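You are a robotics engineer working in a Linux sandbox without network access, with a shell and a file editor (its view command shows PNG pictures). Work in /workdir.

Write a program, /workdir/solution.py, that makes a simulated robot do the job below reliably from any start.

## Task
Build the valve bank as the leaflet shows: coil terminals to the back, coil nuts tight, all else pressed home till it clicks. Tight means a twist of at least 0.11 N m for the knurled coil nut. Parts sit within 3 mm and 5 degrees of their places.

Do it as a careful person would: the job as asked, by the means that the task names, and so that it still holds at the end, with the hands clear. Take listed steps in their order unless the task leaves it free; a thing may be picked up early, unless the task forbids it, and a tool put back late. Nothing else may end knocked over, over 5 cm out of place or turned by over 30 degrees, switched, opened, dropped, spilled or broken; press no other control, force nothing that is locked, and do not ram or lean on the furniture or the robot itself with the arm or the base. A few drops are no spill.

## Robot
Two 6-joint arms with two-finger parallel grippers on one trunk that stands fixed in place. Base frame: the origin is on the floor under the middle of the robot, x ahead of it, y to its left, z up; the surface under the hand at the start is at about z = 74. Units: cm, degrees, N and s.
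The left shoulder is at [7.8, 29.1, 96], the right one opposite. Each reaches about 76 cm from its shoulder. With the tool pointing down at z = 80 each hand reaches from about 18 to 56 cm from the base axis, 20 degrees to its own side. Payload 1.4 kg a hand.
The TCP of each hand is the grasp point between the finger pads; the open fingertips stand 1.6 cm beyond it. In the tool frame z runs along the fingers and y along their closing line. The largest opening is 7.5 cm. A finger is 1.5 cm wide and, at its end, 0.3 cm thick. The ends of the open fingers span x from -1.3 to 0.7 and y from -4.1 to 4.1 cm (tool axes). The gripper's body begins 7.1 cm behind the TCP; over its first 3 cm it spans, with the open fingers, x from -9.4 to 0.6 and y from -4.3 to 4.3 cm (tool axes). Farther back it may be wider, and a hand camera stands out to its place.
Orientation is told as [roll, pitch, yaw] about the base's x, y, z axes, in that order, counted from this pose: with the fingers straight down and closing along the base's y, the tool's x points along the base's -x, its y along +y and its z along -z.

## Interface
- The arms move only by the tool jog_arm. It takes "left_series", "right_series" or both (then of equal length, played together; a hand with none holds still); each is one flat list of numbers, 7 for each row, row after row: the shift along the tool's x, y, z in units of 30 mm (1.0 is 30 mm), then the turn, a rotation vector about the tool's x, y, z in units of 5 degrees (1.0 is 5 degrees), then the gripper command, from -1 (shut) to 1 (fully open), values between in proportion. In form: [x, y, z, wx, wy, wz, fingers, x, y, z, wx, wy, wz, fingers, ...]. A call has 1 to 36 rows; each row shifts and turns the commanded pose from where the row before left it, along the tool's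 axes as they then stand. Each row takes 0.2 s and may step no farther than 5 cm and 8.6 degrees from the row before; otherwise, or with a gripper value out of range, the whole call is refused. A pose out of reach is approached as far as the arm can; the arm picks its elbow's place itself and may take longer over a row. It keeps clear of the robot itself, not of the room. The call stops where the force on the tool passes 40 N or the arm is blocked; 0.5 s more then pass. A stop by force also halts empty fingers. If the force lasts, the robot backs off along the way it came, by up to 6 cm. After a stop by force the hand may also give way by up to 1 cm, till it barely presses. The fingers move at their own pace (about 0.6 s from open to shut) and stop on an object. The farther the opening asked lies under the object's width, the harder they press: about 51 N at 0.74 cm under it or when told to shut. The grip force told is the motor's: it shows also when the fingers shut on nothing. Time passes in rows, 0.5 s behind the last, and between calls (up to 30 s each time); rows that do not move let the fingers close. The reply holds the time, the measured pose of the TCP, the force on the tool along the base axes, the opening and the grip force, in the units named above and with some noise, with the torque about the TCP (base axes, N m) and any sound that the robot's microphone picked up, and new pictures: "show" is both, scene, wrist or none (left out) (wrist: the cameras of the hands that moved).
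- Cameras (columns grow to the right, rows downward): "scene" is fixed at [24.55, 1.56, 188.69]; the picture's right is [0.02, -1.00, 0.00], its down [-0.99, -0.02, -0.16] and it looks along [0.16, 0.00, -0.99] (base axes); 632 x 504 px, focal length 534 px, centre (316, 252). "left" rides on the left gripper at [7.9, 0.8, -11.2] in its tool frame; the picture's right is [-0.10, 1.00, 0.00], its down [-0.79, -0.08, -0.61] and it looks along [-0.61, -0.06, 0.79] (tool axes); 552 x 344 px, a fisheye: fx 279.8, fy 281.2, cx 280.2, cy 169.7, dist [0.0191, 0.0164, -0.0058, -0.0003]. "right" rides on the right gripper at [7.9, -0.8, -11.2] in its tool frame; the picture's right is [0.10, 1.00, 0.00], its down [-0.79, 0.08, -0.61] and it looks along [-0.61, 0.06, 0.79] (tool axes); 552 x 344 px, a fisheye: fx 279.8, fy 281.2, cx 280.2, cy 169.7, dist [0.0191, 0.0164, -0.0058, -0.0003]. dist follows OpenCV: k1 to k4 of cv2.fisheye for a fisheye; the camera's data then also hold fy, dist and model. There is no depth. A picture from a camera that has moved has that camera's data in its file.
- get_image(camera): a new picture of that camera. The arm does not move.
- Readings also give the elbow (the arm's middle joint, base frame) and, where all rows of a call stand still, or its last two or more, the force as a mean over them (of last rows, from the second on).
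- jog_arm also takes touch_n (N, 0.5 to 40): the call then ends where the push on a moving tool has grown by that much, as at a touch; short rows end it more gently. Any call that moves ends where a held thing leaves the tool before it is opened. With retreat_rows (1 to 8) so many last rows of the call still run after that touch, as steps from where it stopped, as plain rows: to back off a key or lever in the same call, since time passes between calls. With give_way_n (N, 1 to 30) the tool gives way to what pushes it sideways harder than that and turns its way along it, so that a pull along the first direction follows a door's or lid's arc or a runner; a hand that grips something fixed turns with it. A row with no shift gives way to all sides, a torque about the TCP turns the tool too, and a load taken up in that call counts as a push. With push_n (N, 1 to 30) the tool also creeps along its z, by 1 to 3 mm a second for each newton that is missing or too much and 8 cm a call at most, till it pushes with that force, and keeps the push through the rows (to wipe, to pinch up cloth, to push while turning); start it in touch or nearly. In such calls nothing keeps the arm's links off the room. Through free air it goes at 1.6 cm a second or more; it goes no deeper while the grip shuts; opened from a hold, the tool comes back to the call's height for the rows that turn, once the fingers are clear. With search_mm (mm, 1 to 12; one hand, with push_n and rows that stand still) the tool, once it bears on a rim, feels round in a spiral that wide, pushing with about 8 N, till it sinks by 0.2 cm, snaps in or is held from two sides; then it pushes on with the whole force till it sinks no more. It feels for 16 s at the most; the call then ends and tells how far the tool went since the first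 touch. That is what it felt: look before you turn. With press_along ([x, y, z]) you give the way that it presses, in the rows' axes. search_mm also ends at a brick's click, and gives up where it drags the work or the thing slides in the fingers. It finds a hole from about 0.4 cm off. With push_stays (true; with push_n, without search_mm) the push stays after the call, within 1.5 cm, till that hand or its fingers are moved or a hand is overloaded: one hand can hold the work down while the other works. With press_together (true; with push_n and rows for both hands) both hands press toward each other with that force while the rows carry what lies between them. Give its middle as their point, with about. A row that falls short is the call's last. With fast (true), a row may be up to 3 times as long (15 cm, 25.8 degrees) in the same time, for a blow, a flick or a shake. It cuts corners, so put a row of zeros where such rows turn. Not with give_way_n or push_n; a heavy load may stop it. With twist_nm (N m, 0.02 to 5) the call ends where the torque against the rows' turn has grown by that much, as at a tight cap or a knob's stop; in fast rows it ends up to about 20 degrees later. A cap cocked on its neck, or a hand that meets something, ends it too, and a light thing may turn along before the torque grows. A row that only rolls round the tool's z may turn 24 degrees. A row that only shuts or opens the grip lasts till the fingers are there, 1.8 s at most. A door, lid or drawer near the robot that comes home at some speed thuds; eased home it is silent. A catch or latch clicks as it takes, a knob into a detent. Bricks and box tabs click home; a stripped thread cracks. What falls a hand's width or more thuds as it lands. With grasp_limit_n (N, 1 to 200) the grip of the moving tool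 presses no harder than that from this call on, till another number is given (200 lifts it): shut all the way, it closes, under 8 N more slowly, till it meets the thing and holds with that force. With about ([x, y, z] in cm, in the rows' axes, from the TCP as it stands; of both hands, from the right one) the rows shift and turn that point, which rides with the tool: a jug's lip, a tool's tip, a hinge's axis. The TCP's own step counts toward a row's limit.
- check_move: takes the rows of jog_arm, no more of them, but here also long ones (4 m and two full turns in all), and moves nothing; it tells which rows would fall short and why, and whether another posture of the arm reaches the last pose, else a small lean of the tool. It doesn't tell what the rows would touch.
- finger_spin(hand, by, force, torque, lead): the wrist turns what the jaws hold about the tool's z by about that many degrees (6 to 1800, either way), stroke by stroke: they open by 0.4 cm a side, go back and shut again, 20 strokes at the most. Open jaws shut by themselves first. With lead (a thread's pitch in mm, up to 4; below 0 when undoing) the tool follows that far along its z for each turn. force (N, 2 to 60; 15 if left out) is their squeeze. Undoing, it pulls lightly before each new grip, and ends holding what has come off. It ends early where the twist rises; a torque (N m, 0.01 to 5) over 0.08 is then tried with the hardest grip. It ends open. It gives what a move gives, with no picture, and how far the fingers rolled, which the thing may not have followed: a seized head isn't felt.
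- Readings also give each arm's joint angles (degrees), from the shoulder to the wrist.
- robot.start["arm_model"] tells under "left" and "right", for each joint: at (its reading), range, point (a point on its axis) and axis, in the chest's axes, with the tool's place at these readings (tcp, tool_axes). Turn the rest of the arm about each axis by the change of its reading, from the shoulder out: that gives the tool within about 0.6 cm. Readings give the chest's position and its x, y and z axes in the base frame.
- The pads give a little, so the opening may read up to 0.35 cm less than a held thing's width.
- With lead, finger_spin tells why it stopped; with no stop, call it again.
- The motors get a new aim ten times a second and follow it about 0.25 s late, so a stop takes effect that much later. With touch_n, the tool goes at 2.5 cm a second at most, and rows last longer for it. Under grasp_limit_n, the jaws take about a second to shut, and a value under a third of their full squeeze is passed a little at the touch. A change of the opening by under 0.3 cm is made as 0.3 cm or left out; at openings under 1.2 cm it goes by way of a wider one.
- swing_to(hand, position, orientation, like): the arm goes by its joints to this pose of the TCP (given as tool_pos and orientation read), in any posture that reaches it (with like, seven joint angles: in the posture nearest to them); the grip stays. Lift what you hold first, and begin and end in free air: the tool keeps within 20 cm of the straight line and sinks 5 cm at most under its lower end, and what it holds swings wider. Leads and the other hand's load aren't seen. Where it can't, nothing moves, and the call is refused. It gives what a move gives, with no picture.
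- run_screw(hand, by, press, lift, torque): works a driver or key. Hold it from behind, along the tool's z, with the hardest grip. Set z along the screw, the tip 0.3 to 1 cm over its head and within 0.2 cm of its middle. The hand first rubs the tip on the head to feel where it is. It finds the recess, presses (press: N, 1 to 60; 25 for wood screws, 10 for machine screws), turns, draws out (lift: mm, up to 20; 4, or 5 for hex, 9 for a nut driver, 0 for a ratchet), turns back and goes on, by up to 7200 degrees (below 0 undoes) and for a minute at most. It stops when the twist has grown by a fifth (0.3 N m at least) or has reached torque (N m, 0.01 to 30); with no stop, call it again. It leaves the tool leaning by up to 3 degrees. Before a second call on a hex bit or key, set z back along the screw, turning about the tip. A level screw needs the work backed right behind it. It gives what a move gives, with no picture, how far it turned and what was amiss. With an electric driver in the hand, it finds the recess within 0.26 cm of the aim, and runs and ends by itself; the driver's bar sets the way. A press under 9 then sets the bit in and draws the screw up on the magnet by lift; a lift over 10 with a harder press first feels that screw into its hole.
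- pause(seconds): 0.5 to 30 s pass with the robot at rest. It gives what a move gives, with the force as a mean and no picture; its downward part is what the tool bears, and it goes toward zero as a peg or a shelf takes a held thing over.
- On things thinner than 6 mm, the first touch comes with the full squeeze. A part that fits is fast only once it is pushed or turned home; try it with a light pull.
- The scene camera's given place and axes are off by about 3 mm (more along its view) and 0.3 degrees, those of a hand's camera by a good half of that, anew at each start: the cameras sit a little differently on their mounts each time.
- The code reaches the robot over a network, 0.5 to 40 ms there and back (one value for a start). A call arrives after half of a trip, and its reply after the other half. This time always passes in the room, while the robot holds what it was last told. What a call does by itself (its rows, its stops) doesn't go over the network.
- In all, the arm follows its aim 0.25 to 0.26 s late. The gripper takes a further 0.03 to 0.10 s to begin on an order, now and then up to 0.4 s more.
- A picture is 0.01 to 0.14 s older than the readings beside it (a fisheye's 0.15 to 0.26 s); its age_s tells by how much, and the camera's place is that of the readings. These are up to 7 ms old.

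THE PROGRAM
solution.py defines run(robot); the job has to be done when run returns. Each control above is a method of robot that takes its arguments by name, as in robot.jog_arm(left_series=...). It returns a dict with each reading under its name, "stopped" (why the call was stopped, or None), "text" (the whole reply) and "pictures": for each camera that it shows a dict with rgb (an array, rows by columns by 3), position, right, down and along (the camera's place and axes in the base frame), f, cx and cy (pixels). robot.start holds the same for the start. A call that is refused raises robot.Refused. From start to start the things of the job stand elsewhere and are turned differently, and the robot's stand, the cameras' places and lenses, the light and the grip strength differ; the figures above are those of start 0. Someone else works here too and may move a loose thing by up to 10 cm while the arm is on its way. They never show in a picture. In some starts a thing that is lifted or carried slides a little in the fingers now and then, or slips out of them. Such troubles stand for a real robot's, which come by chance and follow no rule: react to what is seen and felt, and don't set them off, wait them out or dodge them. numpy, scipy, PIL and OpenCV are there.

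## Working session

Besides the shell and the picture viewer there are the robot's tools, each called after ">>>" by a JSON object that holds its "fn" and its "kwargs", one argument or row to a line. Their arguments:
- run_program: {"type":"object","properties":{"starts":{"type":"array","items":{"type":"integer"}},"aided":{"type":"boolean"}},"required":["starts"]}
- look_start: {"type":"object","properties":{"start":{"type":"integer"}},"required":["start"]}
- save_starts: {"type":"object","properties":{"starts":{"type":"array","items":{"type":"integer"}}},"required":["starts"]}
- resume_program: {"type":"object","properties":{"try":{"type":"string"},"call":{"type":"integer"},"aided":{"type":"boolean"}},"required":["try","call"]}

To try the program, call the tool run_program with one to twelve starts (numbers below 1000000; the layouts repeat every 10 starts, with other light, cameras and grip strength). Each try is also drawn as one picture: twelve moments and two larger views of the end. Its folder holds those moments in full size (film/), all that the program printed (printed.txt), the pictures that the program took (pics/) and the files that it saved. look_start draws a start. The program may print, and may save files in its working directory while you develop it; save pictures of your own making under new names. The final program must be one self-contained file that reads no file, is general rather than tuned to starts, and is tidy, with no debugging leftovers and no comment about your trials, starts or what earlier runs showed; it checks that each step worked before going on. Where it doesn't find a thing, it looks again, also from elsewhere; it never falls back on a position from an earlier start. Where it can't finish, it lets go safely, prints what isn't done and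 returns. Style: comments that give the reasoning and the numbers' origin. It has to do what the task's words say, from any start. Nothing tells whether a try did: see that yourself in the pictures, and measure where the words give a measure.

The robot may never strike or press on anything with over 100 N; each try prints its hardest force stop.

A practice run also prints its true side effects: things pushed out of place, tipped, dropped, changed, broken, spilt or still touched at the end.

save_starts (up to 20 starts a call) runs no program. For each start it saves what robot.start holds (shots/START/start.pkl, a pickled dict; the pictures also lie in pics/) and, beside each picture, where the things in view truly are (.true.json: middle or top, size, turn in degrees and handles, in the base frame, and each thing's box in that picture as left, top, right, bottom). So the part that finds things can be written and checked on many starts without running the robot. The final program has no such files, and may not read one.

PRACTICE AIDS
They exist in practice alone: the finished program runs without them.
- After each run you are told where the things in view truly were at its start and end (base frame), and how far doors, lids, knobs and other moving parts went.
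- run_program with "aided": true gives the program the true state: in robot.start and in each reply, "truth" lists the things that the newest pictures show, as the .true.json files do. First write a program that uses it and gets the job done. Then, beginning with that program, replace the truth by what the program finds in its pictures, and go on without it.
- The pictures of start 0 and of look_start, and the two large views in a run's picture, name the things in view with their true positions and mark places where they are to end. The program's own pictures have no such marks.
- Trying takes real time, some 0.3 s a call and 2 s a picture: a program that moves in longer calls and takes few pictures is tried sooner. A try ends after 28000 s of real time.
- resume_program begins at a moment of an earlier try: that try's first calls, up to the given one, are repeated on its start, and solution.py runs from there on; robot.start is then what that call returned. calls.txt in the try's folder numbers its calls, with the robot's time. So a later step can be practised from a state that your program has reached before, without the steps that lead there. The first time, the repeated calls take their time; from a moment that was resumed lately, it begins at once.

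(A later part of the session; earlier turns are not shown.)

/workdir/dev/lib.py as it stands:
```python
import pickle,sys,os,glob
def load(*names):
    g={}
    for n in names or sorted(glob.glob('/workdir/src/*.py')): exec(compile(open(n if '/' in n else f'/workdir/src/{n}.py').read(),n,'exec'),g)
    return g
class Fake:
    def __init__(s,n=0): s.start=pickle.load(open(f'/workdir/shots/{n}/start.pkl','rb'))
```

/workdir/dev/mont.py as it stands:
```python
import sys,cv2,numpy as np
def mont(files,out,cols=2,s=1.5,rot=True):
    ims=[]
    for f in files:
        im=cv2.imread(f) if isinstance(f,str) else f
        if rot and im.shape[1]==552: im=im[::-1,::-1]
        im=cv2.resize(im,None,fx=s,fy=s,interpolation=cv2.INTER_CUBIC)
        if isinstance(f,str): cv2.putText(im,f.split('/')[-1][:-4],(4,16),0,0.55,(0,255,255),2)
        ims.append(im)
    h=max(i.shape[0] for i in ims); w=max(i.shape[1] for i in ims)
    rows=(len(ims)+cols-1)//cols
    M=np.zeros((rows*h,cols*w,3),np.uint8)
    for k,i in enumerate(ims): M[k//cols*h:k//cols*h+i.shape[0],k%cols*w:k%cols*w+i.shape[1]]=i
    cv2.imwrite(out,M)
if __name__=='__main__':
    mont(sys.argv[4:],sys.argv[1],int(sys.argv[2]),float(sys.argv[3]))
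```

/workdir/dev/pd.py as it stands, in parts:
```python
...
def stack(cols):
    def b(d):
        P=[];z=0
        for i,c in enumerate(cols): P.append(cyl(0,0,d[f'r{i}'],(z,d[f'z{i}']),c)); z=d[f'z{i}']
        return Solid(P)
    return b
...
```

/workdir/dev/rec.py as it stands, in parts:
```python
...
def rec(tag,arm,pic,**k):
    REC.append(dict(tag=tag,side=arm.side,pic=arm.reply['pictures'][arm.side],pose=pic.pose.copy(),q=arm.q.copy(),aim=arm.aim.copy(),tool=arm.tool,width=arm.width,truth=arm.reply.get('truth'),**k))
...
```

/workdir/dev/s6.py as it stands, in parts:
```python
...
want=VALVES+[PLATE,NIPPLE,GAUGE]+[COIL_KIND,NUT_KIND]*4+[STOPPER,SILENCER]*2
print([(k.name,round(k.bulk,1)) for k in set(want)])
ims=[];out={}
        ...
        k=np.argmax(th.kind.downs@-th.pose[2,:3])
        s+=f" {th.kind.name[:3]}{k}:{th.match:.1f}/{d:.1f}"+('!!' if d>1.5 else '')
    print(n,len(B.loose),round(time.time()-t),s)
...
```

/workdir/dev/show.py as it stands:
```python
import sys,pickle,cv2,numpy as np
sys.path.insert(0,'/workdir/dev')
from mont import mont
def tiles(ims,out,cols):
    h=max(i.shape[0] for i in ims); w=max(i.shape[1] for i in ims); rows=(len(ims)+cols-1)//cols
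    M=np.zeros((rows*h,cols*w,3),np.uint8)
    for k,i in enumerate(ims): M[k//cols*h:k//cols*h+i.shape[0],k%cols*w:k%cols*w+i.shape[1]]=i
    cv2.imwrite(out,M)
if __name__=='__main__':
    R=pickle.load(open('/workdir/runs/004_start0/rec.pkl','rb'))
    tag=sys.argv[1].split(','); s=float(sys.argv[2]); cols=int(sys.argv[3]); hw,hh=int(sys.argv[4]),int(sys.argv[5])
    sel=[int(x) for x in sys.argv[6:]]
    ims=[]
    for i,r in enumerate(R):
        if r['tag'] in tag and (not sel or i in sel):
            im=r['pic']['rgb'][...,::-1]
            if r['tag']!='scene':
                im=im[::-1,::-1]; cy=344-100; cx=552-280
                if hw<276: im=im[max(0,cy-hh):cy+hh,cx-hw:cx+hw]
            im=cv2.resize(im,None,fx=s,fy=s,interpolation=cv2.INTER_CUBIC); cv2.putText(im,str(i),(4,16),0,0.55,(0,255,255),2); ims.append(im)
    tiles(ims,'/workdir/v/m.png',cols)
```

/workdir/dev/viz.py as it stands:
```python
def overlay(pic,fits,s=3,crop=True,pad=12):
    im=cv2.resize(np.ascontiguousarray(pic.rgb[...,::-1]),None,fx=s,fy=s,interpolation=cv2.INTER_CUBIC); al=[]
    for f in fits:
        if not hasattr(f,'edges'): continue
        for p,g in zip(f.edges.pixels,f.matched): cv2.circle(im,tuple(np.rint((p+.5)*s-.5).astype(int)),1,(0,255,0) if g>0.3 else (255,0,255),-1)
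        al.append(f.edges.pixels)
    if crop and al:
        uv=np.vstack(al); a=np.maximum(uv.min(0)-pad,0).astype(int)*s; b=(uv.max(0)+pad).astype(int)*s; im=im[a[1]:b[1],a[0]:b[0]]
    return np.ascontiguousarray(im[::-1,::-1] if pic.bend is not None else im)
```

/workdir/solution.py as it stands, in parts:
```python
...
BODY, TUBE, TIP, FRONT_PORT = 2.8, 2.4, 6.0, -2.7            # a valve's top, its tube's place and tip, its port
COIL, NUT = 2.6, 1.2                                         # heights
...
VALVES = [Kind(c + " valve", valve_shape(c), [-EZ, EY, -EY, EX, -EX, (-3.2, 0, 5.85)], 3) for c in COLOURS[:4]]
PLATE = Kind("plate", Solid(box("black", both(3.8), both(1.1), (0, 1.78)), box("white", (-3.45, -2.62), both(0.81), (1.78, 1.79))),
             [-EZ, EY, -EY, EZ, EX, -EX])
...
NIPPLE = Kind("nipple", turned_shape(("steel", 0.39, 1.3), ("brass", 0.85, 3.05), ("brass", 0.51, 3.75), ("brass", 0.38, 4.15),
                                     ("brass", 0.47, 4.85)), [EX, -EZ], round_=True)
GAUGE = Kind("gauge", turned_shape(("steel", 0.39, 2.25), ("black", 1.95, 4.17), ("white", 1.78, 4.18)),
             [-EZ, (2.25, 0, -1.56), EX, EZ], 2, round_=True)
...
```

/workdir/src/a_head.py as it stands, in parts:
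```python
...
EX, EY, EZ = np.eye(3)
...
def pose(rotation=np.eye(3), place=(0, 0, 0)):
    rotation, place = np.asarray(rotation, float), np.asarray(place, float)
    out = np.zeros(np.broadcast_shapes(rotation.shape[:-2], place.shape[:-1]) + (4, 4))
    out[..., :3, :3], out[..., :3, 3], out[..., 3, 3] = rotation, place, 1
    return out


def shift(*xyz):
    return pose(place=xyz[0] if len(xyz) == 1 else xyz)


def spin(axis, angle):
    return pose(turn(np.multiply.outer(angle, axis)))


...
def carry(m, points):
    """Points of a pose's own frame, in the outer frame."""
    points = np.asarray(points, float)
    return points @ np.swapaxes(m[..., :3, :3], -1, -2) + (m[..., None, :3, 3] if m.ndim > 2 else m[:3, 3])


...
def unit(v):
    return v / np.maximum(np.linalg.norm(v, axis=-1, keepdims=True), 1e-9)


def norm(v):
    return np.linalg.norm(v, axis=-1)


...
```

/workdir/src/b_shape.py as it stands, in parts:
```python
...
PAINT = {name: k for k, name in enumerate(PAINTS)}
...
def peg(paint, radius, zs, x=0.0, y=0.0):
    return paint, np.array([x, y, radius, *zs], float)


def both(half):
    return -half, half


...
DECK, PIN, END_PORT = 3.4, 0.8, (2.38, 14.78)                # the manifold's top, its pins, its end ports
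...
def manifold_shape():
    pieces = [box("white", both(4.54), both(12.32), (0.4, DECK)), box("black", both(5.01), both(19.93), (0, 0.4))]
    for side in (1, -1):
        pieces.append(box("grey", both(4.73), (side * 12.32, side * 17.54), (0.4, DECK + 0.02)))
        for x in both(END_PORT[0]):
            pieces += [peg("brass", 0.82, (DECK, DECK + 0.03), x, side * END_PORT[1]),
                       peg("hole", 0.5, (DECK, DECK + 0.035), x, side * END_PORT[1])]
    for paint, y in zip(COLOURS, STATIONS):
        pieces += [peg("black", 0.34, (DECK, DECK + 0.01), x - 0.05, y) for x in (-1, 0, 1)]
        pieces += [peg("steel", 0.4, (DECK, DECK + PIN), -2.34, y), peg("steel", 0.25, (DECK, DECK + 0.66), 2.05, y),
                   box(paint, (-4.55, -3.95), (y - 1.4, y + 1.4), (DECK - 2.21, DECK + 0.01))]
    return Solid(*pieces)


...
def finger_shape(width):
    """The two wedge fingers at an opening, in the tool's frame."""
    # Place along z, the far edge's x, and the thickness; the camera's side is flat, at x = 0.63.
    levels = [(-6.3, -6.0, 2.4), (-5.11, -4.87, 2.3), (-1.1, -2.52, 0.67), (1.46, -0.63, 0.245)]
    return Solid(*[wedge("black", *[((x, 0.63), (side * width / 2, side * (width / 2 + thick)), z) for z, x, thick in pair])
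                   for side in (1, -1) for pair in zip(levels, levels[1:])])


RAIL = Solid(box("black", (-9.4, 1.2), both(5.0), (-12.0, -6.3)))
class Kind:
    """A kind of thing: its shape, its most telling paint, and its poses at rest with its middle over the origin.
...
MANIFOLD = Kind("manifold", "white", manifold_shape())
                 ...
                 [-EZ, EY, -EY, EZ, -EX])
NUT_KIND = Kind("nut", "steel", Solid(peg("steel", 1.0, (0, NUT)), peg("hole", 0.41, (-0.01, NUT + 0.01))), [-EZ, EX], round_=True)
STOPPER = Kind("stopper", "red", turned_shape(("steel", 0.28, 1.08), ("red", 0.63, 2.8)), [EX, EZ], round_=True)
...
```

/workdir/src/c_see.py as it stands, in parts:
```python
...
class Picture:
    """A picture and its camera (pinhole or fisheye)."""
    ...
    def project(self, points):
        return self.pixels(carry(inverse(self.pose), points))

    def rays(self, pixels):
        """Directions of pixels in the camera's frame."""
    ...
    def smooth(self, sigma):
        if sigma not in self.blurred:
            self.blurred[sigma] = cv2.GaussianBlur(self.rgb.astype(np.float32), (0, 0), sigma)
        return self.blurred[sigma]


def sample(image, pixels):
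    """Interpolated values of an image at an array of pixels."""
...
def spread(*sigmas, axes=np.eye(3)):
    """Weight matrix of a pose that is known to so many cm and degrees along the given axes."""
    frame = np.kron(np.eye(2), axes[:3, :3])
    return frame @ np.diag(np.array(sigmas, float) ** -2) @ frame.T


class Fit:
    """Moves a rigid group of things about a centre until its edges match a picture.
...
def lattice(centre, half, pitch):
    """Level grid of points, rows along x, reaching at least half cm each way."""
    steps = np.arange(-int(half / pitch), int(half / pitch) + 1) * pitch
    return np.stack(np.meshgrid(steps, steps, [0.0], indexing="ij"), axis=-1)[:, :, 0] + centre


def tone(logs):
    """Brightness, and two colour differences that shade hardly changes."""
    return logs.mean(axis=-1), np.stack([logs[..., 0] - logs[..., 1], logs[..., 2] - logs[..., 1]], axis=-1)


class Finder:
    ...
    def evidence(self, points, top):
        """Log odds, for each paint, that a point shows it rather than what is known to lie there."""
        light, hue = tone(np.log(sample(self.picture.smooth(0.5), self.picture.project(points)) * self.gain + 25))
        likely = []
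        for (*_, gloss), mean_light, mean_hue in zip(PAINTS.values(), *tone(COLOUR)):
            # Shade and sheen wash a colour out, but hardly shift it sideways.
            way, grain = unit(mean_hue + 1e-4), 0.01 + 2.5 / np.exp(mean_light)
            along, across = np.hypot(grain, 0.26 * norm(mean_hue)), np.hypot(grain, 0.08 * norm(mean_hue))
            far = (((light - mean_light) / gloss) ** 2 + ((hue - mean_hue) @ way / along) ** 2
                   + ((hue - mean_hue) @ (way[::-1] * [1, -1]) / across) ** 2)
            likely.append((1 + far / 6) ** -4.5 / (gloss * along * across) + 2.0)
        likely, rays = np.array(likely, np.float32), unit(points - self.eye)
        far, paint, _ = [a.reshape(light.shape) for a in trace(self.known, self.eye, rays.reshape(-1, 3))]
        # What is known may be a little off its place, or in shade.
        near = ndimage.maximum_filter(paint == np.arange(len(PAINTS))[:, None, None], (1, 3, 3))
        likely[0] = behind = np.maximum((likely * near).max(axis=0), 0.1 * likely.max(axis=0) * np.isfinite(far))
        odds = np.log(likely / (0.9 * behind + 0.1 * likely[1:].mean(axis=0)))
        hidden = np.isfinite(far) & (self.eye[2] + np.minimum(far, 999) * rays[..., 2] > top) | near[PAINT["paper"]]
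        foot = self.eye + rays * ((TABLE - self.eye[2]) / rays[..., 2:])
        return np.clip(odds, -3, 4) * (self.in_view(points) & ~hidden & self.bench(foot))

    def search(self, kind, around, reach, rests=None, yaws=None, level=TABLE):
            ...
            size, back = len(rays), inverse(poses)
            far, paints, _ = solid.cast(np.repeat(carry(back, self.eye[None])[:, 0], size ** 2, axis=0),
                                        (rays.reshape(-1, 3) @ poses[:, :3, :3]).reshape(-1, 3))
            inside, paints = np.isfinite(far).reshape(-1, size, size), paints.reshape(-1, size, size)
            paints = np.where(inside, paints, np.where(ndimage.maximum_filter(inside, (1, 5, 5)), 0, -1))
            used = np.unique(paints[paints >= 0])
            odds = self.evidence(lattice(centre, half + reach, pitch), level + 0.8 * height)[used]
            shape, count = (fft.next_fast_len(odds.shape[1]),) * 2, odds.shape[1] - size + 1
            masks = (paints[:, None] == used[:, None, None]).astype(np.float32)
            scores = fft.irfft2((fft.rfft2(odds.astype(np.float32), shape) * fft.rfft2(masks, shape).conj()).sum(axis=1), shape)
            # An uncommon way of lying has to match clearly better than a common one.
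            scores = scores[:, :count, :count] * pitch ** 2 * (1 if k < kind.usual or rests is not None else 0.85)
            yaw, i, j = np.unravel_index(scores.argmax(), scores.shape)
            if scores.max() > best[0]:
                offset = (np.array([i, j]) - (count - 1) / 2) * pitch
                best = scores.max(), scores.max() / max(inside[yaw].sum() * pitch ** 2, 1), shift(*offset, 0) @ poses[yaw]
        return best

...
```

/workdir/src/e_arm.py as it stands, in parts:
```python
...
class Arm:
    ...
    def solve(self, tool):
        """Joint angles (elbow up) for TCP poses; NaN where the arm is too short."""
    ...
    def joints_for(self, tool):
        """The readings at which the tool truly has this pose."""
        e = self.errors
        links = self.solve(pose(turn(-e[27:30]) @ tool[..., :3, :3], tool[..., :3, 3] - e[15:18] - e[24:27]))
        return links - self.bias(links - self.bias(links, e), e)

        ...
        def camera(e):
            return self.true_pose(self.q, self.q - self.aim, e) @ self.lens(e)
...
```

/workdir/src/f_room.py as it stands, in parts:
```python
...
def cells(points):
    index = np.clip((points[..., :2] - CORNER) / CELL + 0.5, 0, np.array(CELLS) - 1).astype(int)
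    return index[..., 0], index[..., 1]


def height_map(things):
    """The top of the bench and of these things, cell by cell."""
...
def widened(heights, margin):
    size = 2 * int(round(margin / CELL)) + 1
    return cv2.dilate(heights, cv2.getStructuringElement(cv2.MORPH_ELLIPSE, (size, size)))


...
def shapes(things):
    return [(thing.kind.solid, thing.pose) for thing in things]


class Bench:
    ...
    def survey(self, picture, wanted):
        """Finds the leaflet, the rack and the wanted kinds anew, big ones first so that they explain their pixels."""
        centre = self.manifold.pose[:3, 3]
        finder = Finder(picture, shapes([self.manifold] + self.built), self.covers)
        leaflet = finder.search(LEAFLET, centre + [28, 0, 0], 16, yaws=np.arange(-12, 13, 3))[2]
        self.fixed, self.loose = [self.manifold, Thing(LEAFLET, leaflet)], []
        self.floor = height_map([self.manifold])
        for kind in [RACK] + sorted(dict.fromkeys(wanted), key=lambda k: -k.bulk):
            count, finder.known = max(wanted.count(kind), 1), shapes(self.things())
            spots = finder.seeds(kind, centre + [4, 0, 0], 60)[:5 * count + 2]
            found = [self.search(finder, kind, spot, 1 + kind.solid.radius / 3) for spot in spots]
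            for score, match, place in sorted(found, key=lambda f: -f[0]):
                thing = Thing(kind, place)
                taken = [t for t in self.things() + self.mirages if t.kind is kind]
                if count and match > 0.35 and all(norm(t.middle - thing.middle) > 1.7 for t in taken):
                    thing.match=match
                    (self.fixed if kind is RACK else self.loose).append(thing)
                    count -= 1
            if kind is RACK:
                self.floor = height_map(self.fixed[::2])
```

View /workdir/v/m.png

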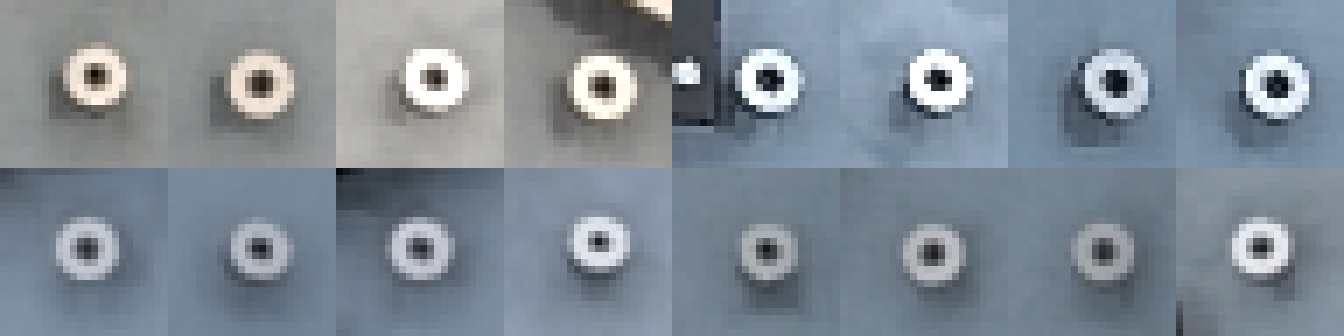

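```bash
cd /workdir; python3 - <<'E'
s=open('src/c_see.py').read()
s=s.replace('''        light, hue = tone(np.log(sample(self.picture.smooth(0.5), self.picture.project(points)) * self.gain + 25))
''','''        seen = sample(self.picture.smooth(0.5), self.picture.project(points))
        light, hue = tone(np.log(seen * self.gain + 25))
        hue *= np.clip((235 - seen.min(axis=-1, keepdims=True)) / 20, 0, 1)          # burnt-out pixels have no hue
''')
s=s.replace('''            far = (((light - mean_light) / gloss) ** 2 + ((hue - mean_hue) @ way / along) ** 2
                   + ((hue - mean_hue) @ (way[::-1] * [1, -1]) / across) ** 2)''','''            off = hue - mean_hue * np.clip(1 - 1.4 * (light - mean_light), 0.5, 1.05)[..., None]
            far = ((light - mean_light) / gloss) ** 2 + (off @ way / along) ** 2 + (off @ (way[::-1] * [1, -1]) / across) ** 2''')
s=s.replace('''            masks = (paints[:, None] == used[:, None, None]).astype(np.float32)
''','''            masks = (paints[:, None] == used[:, None, None]).astype(np.float32)
            # Small features (a hole, a label, a tube) tell the most, so they count more than their area.
            masks *= np.where(used > 0, np.clip(inside.sum() / masks.sum(axis=(0, 2, 3)) / 3, 1, 2.5), 1)[:, None, None]
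''')
s=s.replace("else 0.85)","else 0.7)")
open('src/c_see.py','w').write(s)
s=open('src/b_shape.py').read()
s=s.replace('''            pieces += [peg("brass", 0.82, (DECK, DECK + 0.03), x, side * END_PORT[1]),''','''            pieces += [peg("steel", 0.5, (0.4, 0.55), x * 1.6, side * 18.8), peg("brass", 0.82, (DECK, DECK + 0.03), x, side * END_PORT[1]),''')
open('src/b_shape.py','w').write(s)
s=open('src/f_room.py').read()
s=s.replace('''                    thing.match=match
''','''                    thing.match=match
                    slack = spread(0.3, 0.3, 0.01, 0.01, 0.01, 4)
                    thing.pose = Fit(picture, shapes([thing]), finder.known, thing.middle, slack, 4, 1.5).motion @ place
''')
open('src/f_room.py','w').write(s)
s=open('dev/s6.py').read()
s=s.replace('''s+=f" {th.kind.name[:3]}{k}:{th.match:.1f}/{d:.1f}"+('!!' if d>1.5 else '')''','''s+=f" {th.kind.name[:3]}{k}:{th.match:.1f}"+('!!' if d>1.5 else '')''').replace("print([(k.name","#")
open('dev/s6.py','w').write(s)
E
cd dev; python3 s6.py 0 1 2 3 4 5 6 7 8 9; cat > s9.py <<'E'
from lib import *
from show import tiles
globals().update(load('a_head','b_shape','c_see','f_room')); exec(open('viz.py').read())
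R=pickle.load(open('../runs/004_start0/rec.pkl','rb')); M=pickle.load(open('lay0.pkl','rb'))[0][1]; ims=[]
for i in (36,37,38,39,40):
    r=R[i]; p=Picture(r['pic'],r['pose']); f=Fit(p,[(MANIFOLD.solid,M)],[(finger_shape(r['width']),r['tool']),(RAIL,r['tool'])],p.pose[:3,3],spread(1,1,1,2,2,2),reach=44); print(f.share)
    ims.append(overlay(p,[f],1,crop=False))
tiles(ims[:4],'../v/m.png',2)
E
python3 s9.py
```

```text
0 19 10  blu0:2.1 gre1:2.9 yel1:2.7 ora1:2.5 gau0:2.0 pla0:2.1 coi0:3.4 coi0:3.2 coi0:3.0 coi0:2.2 sil0:2.3 sil0:2.0 nip0:2.6 nut0:1.2 nut0:0.8 nut0:0.7 nut0:0.5 sto0:2.8 sto0:2.7
1 19 12  blu0:2.8 gre1:2.7 yel1:2.9 ora1:2.3 gau0:2.6 pla0:2.3 coi0:3.9 coi0:3.5 coi0:3.5 coi0:3.4 sil0:2.1 sil0:2.0 nip0:2.4 nut1:1.2 nut1:1.2 nut0:0.8 nut1:0.8 sto0:2.7 sto0:2.3
2 19 12  blu0:2.1 gre1:2.6 yel1:2.8 ora1:2.1 gau1:3.1 pla0:1.5 coi0:3.0 coi0:2.8 coi0:2.9 coi0:2.5 sil0:2.4 sil0:1.7 nip0:2.6 nut0:0.9 nut1:0.8!! nut1:0.8!! nut1:0.8!! sto0:2.5 sto0:2.3
3 19 13  blu0:1.9 gre1:2.2 yel1:2.2 ora1:3.0 gau0:1.2 pla0:1.6 coi0:2.6 coi0:2.3 coi0:2.1 coi0:2.2 sil0:1.8 sil0:1.1 nip0:2.3 nut1:0.7!! nut1:0.5!! nut1:0.4!! nut1:0.5 sto0:2.5 sto0:2.4
4 19 11  blu0:2.0 gre1:2.6 yel1:2.9 ora1:2.2 gau0:2.2 pla0:2.6 coi0:3.1 coi0:3.0 coi0:2.9 coi0:2.1 sil0:2.7 sil0:2.1 nip0:2.8 nut0:1.2 nut0:1.1 nut0:1.3 nut1:1.0 sto0:2.2 sto0:2.1
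5 19 9  blu0:2.2 gre1:2.0 yel1:2.3 ora1:2.3 gau0:2.4 pla0:2.7 coi0:2.7 coi0:2.9 coi0:2.1 coi0:2.4 sil0:1.8 sil0:1.4 nip0:2.5 nut0:0.8!! nut1:1.1 nut1:0.9 nut0:0.7!! sto0:2.6 sto0:2.2
6 19 9  blu0:2.2 gre1:2.0 yel1:2.4 ora0:2.5 gau0:2.4 pla0:1.2 coi0:2.5 coi0:2.9 coi0:2.2 coi0:2.4 sil0:2.0 sil0:1.9 nip0:2.2 nut0:0.9!! nut0:0.9!! nut0:0.9!! nut0:0.9!! sto0:2.1 sto0:2.3
7 19 10  blu0:2.6 gre1:2.3 yel1:1.9 ora1:2.7 gau0:2.6 pla0:2.5 coi0:2.9 coi0:3.1 coi0:3.0 coi0:2.6 sil0:3.0 sil0:2.4 nip0:2.8 nut0:1.4 nut0:1.3 nut0:1.0 nut0:0.5 sto0:2.5 sto0:2.6
8 19 10  blu1:2.0 gre1:2.0 yel1:2.8 ora1:2.6 gau0:2.4 pla0:2.7 coi0:2.8 coi0:3.0 coi0:2.5 coi0:1.6 sil0:2.0 sil0:1.9 nip0:2.1 nut1:0.7 nut1:0.7 nut1:0.6 nut1:0.4!! sto0:2.6 sto0:2.4
9 19 11  blu0:2.8 gre1:2.7 yel1:2.2 ora1:2.4 gau0:2.7 pla0:2.6 coi0:3.6 coi0:3.2 coi0:2.9 coi0:2.6 sil0:2.0 sil0:1.9 nip0:2.7 nut1:1.2 nut1:1.0 nut0:0.6!! nut1:0.7 sto0:2.6 sto0:2.2
0.7915876
0.7964072
0.7964647
0.7758258
0.79681414
```

View /workdir/v/m.png

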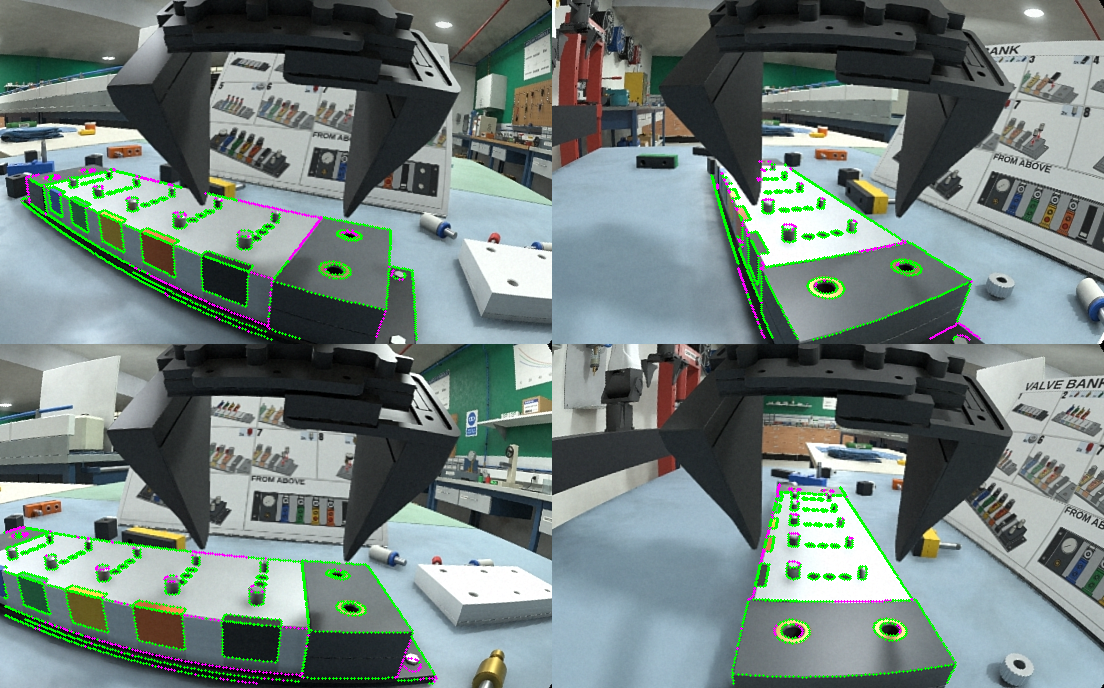

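```bash
cd /workdir; python3 - <<'E'
s=open('src/c_see.py').read()
s=s.replace('''        odds = np.log(likely / (0.9 * behind + 0.1 * likely[1:].mean(axis=0)))
''','''        odds = np.clip(np.log(likely / (0.9 * behind + 0.1 * likely[1:].mean(axis=0))), -3, 4)
        # A nut hardly differs from the bench but for its hole, which is darker than all of the ring round it.
        pitch = norm(points[0, 1] - points[0, 0])
        ring = np.abs(norm(lattice(0, 0.7 + pitch, pitch)) - 0.68) < pitch / 2
        dip = np.clip(ndimage.minimum_filter(light, footprint=ring) - light - 0.05, 0, 0.5)
        odds[PAINT["hole"]] += 30 * dip * ~near[[PAINT["hole"], PAINT["black"], PAINT["grey"]]].any(axis=0)
''')
s=s.replace("return np.clip(odds, -3, 4) * (","return odds * (")
open('src/c_see.py','w').write(s)
s=open('src/b_shape.py').read()
s=s.replace('Kind("nut", "steel"','Kind("nut", "hole"')
open('src/b_shape.py','w').write(s)
E
cd dev; python3 s6.py 0 1 2 3 4 5 6 7 8 9
```

```text
0 19 10  blu0:2.7 gre1:2.9 yel1:2.7 ora1:2.5 gau0:2.0 pla0:2.1 coi0:4.4 coi0:3.8 coi0:3.8 coi0:2.8 sil0:2.3 sil0:2.0 nip0:2.6 nut0:3.6 nut0:3.0 nut0:2.6 nut0:2.9 sto0:2.8 sto0:2.7
1 19 11  blu0:3.2 gre1:2.7 yel1:2.9 ora1:2.3 gau0:2.6 pla0:2.3 coi0:4.5 coi0:4.3 coi0:4.5 coi0:4.3 sil0:2.1 sil0:2.0 nip0:2.4 nut0:2.5 nut0:2.6 nut0:2.5 nut0:1.9 sto0:2.7 sto0:2.3
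2 19 11  blu0:2.8 gre1:2.6 yel1:2.8 ora1:2.1 gau1:3.1 pla0:1.5 coi0:3.6 coi0:3.7 coi0:3.6 coi0:3.1 sil0:2.4 sil0:1.7 nip0:2.6 nut0:3.1 nut0:2.8 nut0:2.6 nut0:2.3 sto0:2.5 sto0:2.3
3 19 13  blu0:2.3 gre1:2.2 yel1:2.2 ora1:3.0 gau0:1.2 pla0:1.6 coi0:3.2 coi0:2.9 coi0:2.8 coi0:2.9 sil0:1.8 sil0:1.1 nip0:2.3 nut0:2.3 nut0:2.0 nut0:1.8 nut0:1.0 sto0:2.5 sto0:2.4
4 19 11  blu0:2.0 gre1:2.6 yel1:2.9 ora1:2.2 gau0:2.2 pla0:2.6 coi0:3.9 coi0:3.9 coi0:3.6 coi0:3.0 sil0:2.7 sil0:2.1 nip0:2.8 nut0:3.0 nut0:2.7 nut0:3.1 nut0:2.4 sto0:2.2 sto0:2.1
5 19 9  blu0:2.5 gre1:2.0 yel1:2.3 ora1:2.3 gau0:2.4 pla0:2.7 coi0:3.3 coi0:3.5 coi0:3.0 coi0:2.6 sil0:1.8 sil0:1.4 nip0:2.5 nut0:2.4 nut0:2.4 nut0:2.5 nut0:2.1 sto0:2.6 sto0:2.2
6 19 10  blu0:2.4 gre1:2.0 yel1:2.4 ora0:2.7 gau0:2.4 pla0:1.2 coi0:3.2 coi0:3.6 coi0:2.8 coi0:2.9 sil0:2.0 sil0:1.9 nip0:2.2 nut0:3.0 nut0:2.9 nut0:2.4 nut0:2.4 sto0:2.1 sto0:2.3
7 19 10  blu0:3.3 gre1:2.3 yel1:2.1 ora1:2.7 gau0:2.6 pla0:2.5 coi0:3.6 coi0:3.8 coi0:3.7 coi0:3.3 sil0:3.0 sil0:2.4 nip0:2.8 nut0:3.7 nut0:3.5 nut0:3.4 nut0:2.6 sto0:2.5 sto0:2.6
8 19 10  blu1:2.0 gre1:2.0 yel1:2.8 ora1:2.6 gau0:2.4 pla0:2.7 coi0:3.7 coi0:3.8 coi0:3.2 coi0:2.3 sil0:2.0 sil0:1.9 nip0:2.1 nut0:1.6 nut0:1.6 nut0:1.1 nut0:0.9 sto0:2.6 sto0:2.4
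9 19 11  blu0:3.4 gre1:2.7 yel1:2.2 ora1:2.4 gau0:2.7 pla0:2.6 coi0:4.3 coi0:4.4 coi0:3.9 coi0:3.4 sil0:2.0 sil0:1.9 nip0:2.7 nut0:2.5 nut0:2.4 nut0:2.0 nut0:2.1 sto0:2.8 sto0:2.6
```

```bash
cd /workdir; cat > src/g_plan.py <<'E'

# ---------------------------------------------------------------- grips
# Spots on a finger's inner face (tool x, z) that may meet a part, and a price for lying near the edge.
PADS = [(0.2, 1.25, 2.5), (-0.1, 1.1, 1.2), (-0.35, 0.9, 1.2), (-0.15, 0.6, 0.4), (-0.5, 0.1, 0.0)]
ROUND = np.arange(0.0, 360, 15)


class Grips:
    """The ways to hold a kind of part, as poses of the tool in the part's frame.

    Each family is a closing axis, a width, the points to grip, a price, and whether the part can be fitted so held.
    """

    def __init__(self, *families):
        rows = []
        for axis, width, points, price, fits in families:
            across = unit(np.cross(axis, EZ if abs(axis[2]) < 0.5 else EY))
            for sign, point, (x, z, edge) in itertools.product((1, -1), points, PADS):
                frame = pose(np.column_stack([across, sign * axis, np.cross(across, sign * axis)]), point)
                rows += [(tool, point, width, price + edge, fits) for tool in frame @ spin(EY, np.arange(0.0, 360, 10)) @ shift(-x, 0, -z)]
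        self.tools, self.points, self.widths, self.prices, self.fits = map(np.array, zip(*rows))


def stem_grips(width, heights, length):
    return Grips((EY, width, [(0, 0, z) for z in heights], 0, True), (EZ, length, [(0, 0, length / 2)], 3, False))


VALVE_GRIPS = Grips((EY, 2.2, [(-0.2, 0, 1.8)], 0, True), (EY, 2.2, [(-2.4, 0, 2.0), (2.4, 0, 2.0)], 5, False),
                    (EZ, BODY, [(-1.3, 0, 1.4)], 0, False), (EZ, BODY, [(-2.7, y, 1.4) for y in both(0.3)], 4, False),
                    (EX, 0.78, [(TUBE, 0, 4.3), (TUBE, 0, 5.0)], 1, False),
                    *[(axis, 0.78, [(TUBE, 0, 4.6)], 5, False) for axis in unit(np.array([(1, 1, 0), (1, -1, 0)]))])
GRIPS = {PLATE: Grips((EY, 2.2, [(0, 0, 1.1)], 0, True), (EY, 2.2, [(-2.4, 0, 1.1), (2.4, 0, 1.1)], 5, False),
                      (EZ, 1.78, [(x, 0, 0.9) for x in (-2.4, 0, 2.4)], 2, False)),
         COIL_KIND: Grips((EY, 2.14, [(0, 0, 1.6)], 0, True), (EZ, 2.52, [(0, 0, 1.3)], 2, False)),
         NUT_KIND: Grips((EY, 2.05, [(0, 0, 0.65), (0, 0, 0.85)], 0, True), (EZ, NUT, [(0, 0, 0.6)], 2, False)),
         STOPPER: stem_grips(1.26, [2.05], 2.8), SILENCER: stem_grips(1.72, [2.9], 4.6),
         NIPPLE: stem_grips(1.7, [2.3], 4.85), GAUGE: Grips((EY, 3.9, [(0, 0, 3.25)], 0, True)),
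         **dict.fromkeys(VALVES, VALVE_GRIPS)}


def hand_points():
    """Points round the fingers' rims (x, z, thickness), and on the gripper's body, its motor and the camera."""
    corners = np.array([(0.63, -5.1, 2.3), (0.63, -1.1, 0.67), (0.58, 1.6, 0.3), (-0.3, 1.6, 0.3), (-0.63, 1.46, 0.3),
                        (-2.52, -1.1, 0.67), (-4.87, -5.1, 2.3)])
    rim = np.vstack([np.linspace(a, b, int(norm(b - a) / 0.65) + 1, endpoint=False) for a, b in zip(corners, corners[1:])])
    blocks = [((-9.4, 0.8), both(4.6), (-10, -7.0)), ((-6, 0.6), both(4.3), (-7.0, -5.1)), ((-8.6, -0.2), both(4.2), (-21, -12)),
              ((6.3, 9.5), both(2.4), (-12.9, -9.7)), ((2, 5), both(1.5), (-13, -11))]
    body = []
    for block in blocks:
        grid = np.stack(np.meshgrid(*[np.linspace(a, b, int((b - a) / 2.3) + 2) for a, b in block]), axis=-1).reshape(-1, 3)
        body.append(grid[np.isclose(grid[:, :, None], block).any(axis=(1, 2))])
    return rim, np.vstack(body)


FINGER_RIM, HAND_BODY = hand_points()


def finger_points(tools, widths, gaps, swept=True):
    """Points of both fingers, opened by a gap a side; if swept, also where they pass as they shut."""
    x, z, thick = FINGER_RIM.T
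    gaps = np.broadcast_to(gaps, widths.shape)[:, None]
    inner = 0 * thick + (0.1 if swept else gaps) + 0 * gaps
    y = widths[:, None] / 2 + np.hstack([inner, (inner + gaps + thick) / 2, gaps + thick])
    y = np.hstack([y, -y])
    return carry(tools, np.stack([np.tile(x, 6) + 0 * y, y, np.tile(z, 6) + 0 * y], axis=-1))


def headroom(heights, points):
    return (points[..., 2] - heights[cells(points)]).min(axis=-1)


class Space:
    """Prices for tool poses among some things; the hand comes and goes vertically, so a height map serves."""

    def __init__(self, things, support):
        heights = height_map(things)
        # What is no higher than the part's support may be touched; the rest needs a margin from above too.
        self.near = [(widened(heights + 0.6 * m * (heights > support + 0.1), m), price) for m, price in ((0.2, 0), (0.4, 3), (0.8, 1))]
        self.far = [(widened(heights, m) + 0.8 * m, price) for m, price in ((0.8, 0), (1.4, 3), (2.4, 0.7))]

    def price(self, arm, tools, widths, gaps):
        q = arm.joints_for(tools)
        room = arm.room(q)
        # Best are a slight lean toward the camera, which then sees the part well, and joints far from their ends.
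        lean = np.degrees(np.arcsin(np.clip(-tools[:, 2, 0], -1, 1)))
        out = np.where(room > 1, np.maximum(1 - room / 20, 0) ** 2 * 6 + ((lean - 10) / 35) ** 2, np.inf)
        live = np.flatnonzero(room > 1)
        for some in np.array_split(live, len(live) // 3000 + 1):
            for maps, points in ((self.near, finger_points(tools[some], widths[some], gaps[some])), (self.far, carry(tools[some], HAND_BODY))):
                where = cells(points)
                for heights, price in maps:
                    out[some] += np.where((points[..., 2] < heights[where]).any(axis=1), price or np.inf, 0)
        return out


def usable(kind, place, slant=1.0):
    """The grips that come from above, close about level and miss the part itself and what it rests on."""
    grips = GRIPS[kind]
    tools = place @ grips.tools
    some = np.flatnonzero((tools[:, 2, 2] < -0.3) & (np.abs(tools[:, 2, 1]) < np.sin(np.radians(slant))))
    low = carry(place, kind.solid.points)[:, 2].min()
    return some[finger_points(tools[some], grips.widths[some], 0.3, False)[..., 2].min(axis=1) > low - 0.02] if len(some) else some
E
python3 - <<'E'
import sys; sys.path.insert(0,'/workdir/dev')
from lib import *
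globals().update(load())
print(len(FINGER_RIM),len(HAND_BODY),{k.name:len(g.tools) for k,g in GRIPS.items()})
for k in [VALVES[0],PLATE,COIL_KIND,NUT_KIND,STOPPER,SILENCER,NIPPLE,GAUGE]:
    print(k.name,[len(usable(k,shift(40,0,74)@r)) for r in k.rests])
E
```

```text
28 282 {'plate': 2160, 'coil': 720, 'nut': 1080, 'stopper': 720, 'silencer': 720, 'nipple': 720, 'gauge': 360, 'blue valve': 3600, 'green valve': 3600, 'yellow valve': 3600, 'orange valve': 3600}
blue valve [1016, 462, 462, 872, 760, 421]
plate [282, 282, 282, 156, 844, 844]
coil [128, 90, 90, 76, 240]
nut [110, 252]
stopper [88, 52]
silencer [132, 132]
nipple [132]
gauge [150, 140, 140, 70]
```

```bash
cd /workdir; ls runs/004_start0/film | head -20; python3 -c "
import pickle,numpy as np
s=pickle.load(open('shots/0/start.pkl','rb')); print(np.round(s['arm_model']['left']['point'],1)); print(s.keys())
import cv2
im=cv2.imread('runs/004_start0/film.png'); print(im.shape); cv2.imwrite('v/m.png',cv2.resize(im,None,fx=.7,fy=.7,interpolation=cv2.INTER_AREA))"
```

```text
00_0s.png
01_22s.png
02_72s.png
03_101s.png
04_145s.png
05_182s.png
06_253s.png
07_317s.png
08_396s.png
09_499s.png
10_685s.png
11_780s.png
[[ 6.  30.  -4.1]
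 [ 7.8 29.1  0. ]
 [ 7.8 29.1  0. ]
 [11.1 27.4 26.1]
 [33.6 16.2 28. ]
 [37.1 14.4 20.7]
 [33.6 16.1 17.1]]
dict_keys(['stopped', 'text', 'time', 'left_tool_pos', 'left_orientation', 'left_ft_force', 'left_ft_torque', 'left_grip_width', 'left_finger_force', 'left_joint angles', 'left_elbow', 'right_tool_pos', 'right_orientation', 'right_ft_force', 'right_ft_torque', 'right_grip_width', 'right_finger_force', 'right_joint angles', 'right_elbow', 'chest position', 'chest axes', 'pictures', 'arm_model'])
(1000, 1280, 3)
```

View /workdir/v/m.png

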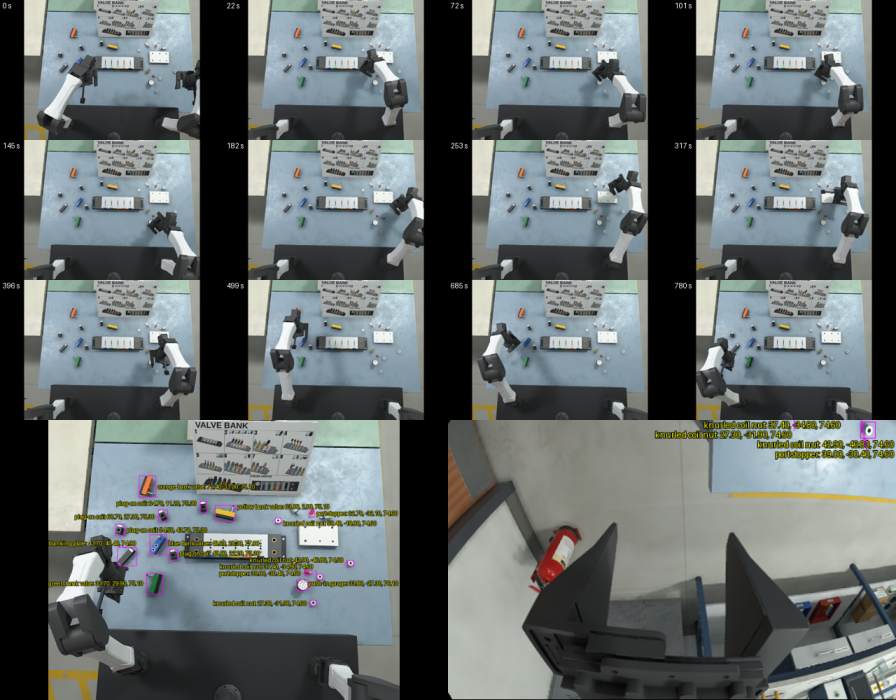

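```bash
cd /workdir/dev; cat > s10.py <<'E'
from lib import *
from show import tiles
globals().update(load('a_head','b_shape','c_see'))
ims=[]
for n in (0,1,3,6):
    p=Picture(pickle.load(open(f'../runs/007_start{n}/rec.pkl','rb'))[0]['pic']); im=np.ascontiguousarray(p.rgb[...,::-1]); print(p.pose[:3,3])
    for z,c in ((76,(0,0,255)),(82,(0,255,0)),(90,(255,0,0))):
        for y in (-46,46):
            for x in (16,18,20): cv2.circle(im,tuple(np.rint(p.project([x,y,z])).astype(int)),2,c,-1)
    ims.append(im)
tiles(ims,'../v/m.png',2)
E
python3 s10.py
```

```text
[ 24.55   1.56 188.69]
[ 26.7   19.24 191.11]
[  7.46 -14.15 225.23]
[  3.58 -31.93 223.78]
```

View /workdir/v/m.png

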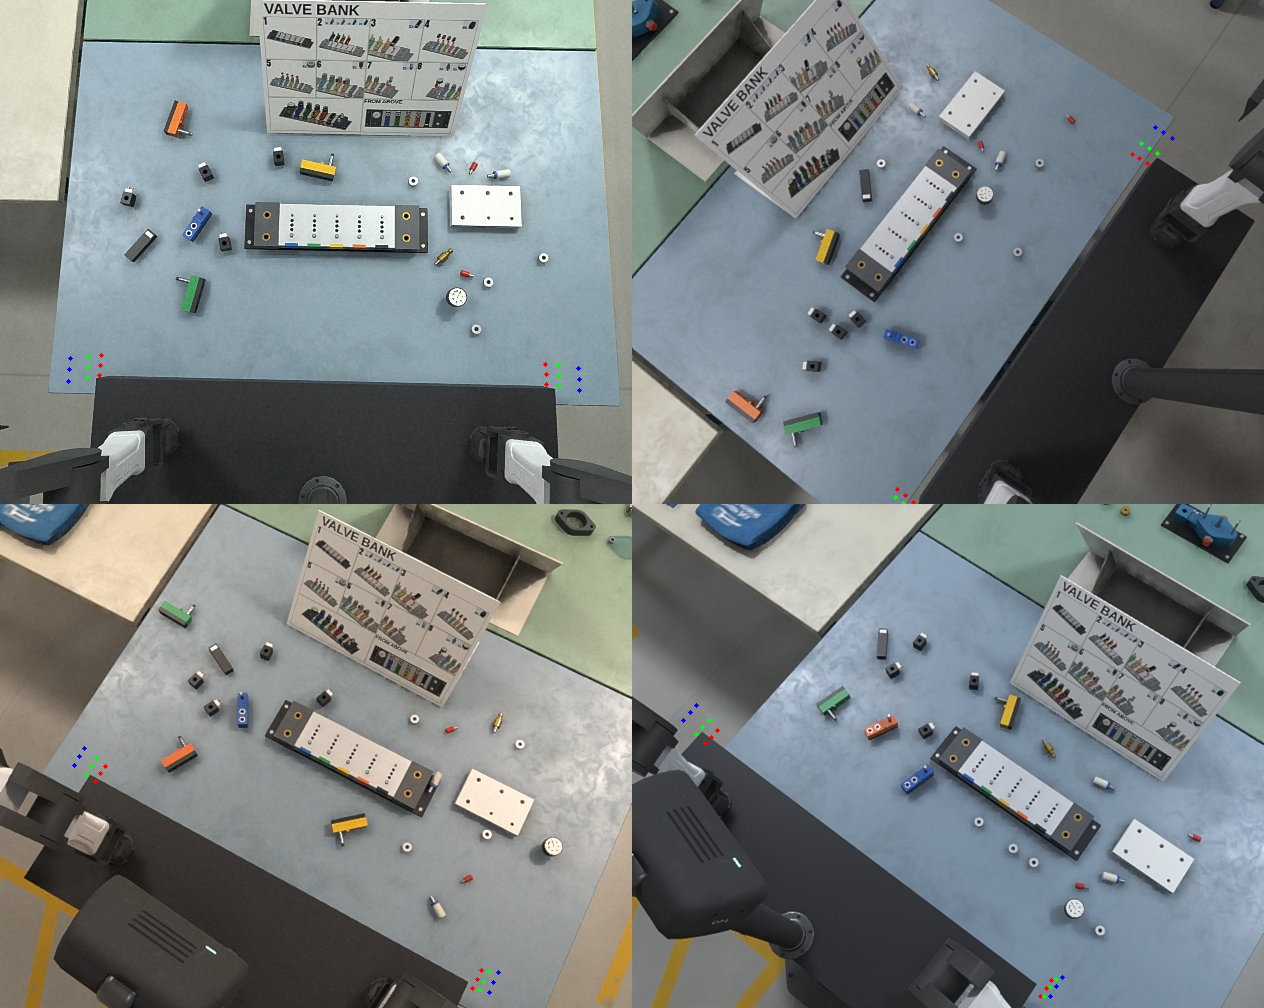

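```bash
cd /workdir/dev; python3 - <<'E'
from lib import *
globals().update(load('a_head','b_shape','c_see'))
P={n:Picture(pickle.load(open(f'../runs/007_start{n}/rec.pkl','rb'))[0]['pic']) for n in (0,1,3,6)}
for obs in ({0:(97,378),3:(88,271),6:(70,231)},{0:(555,388),1:(525,160),3:(468,478),6:(405,479)}):
    A=0;b=0
    for n,u in obs.items():
        d=P[n].pose[:3,:3]@P[n].rays(u); M=np.eye(3)-np.outer(d,d); A=A+M; b=b+M@P[n].pose[:3,3]
    print(np.linalg.solve(A,b))
E
```

```text
[16.09458053 43.71429639 84.31102258]
[ 16.07386643 -42.86754242  86.04076016]
```

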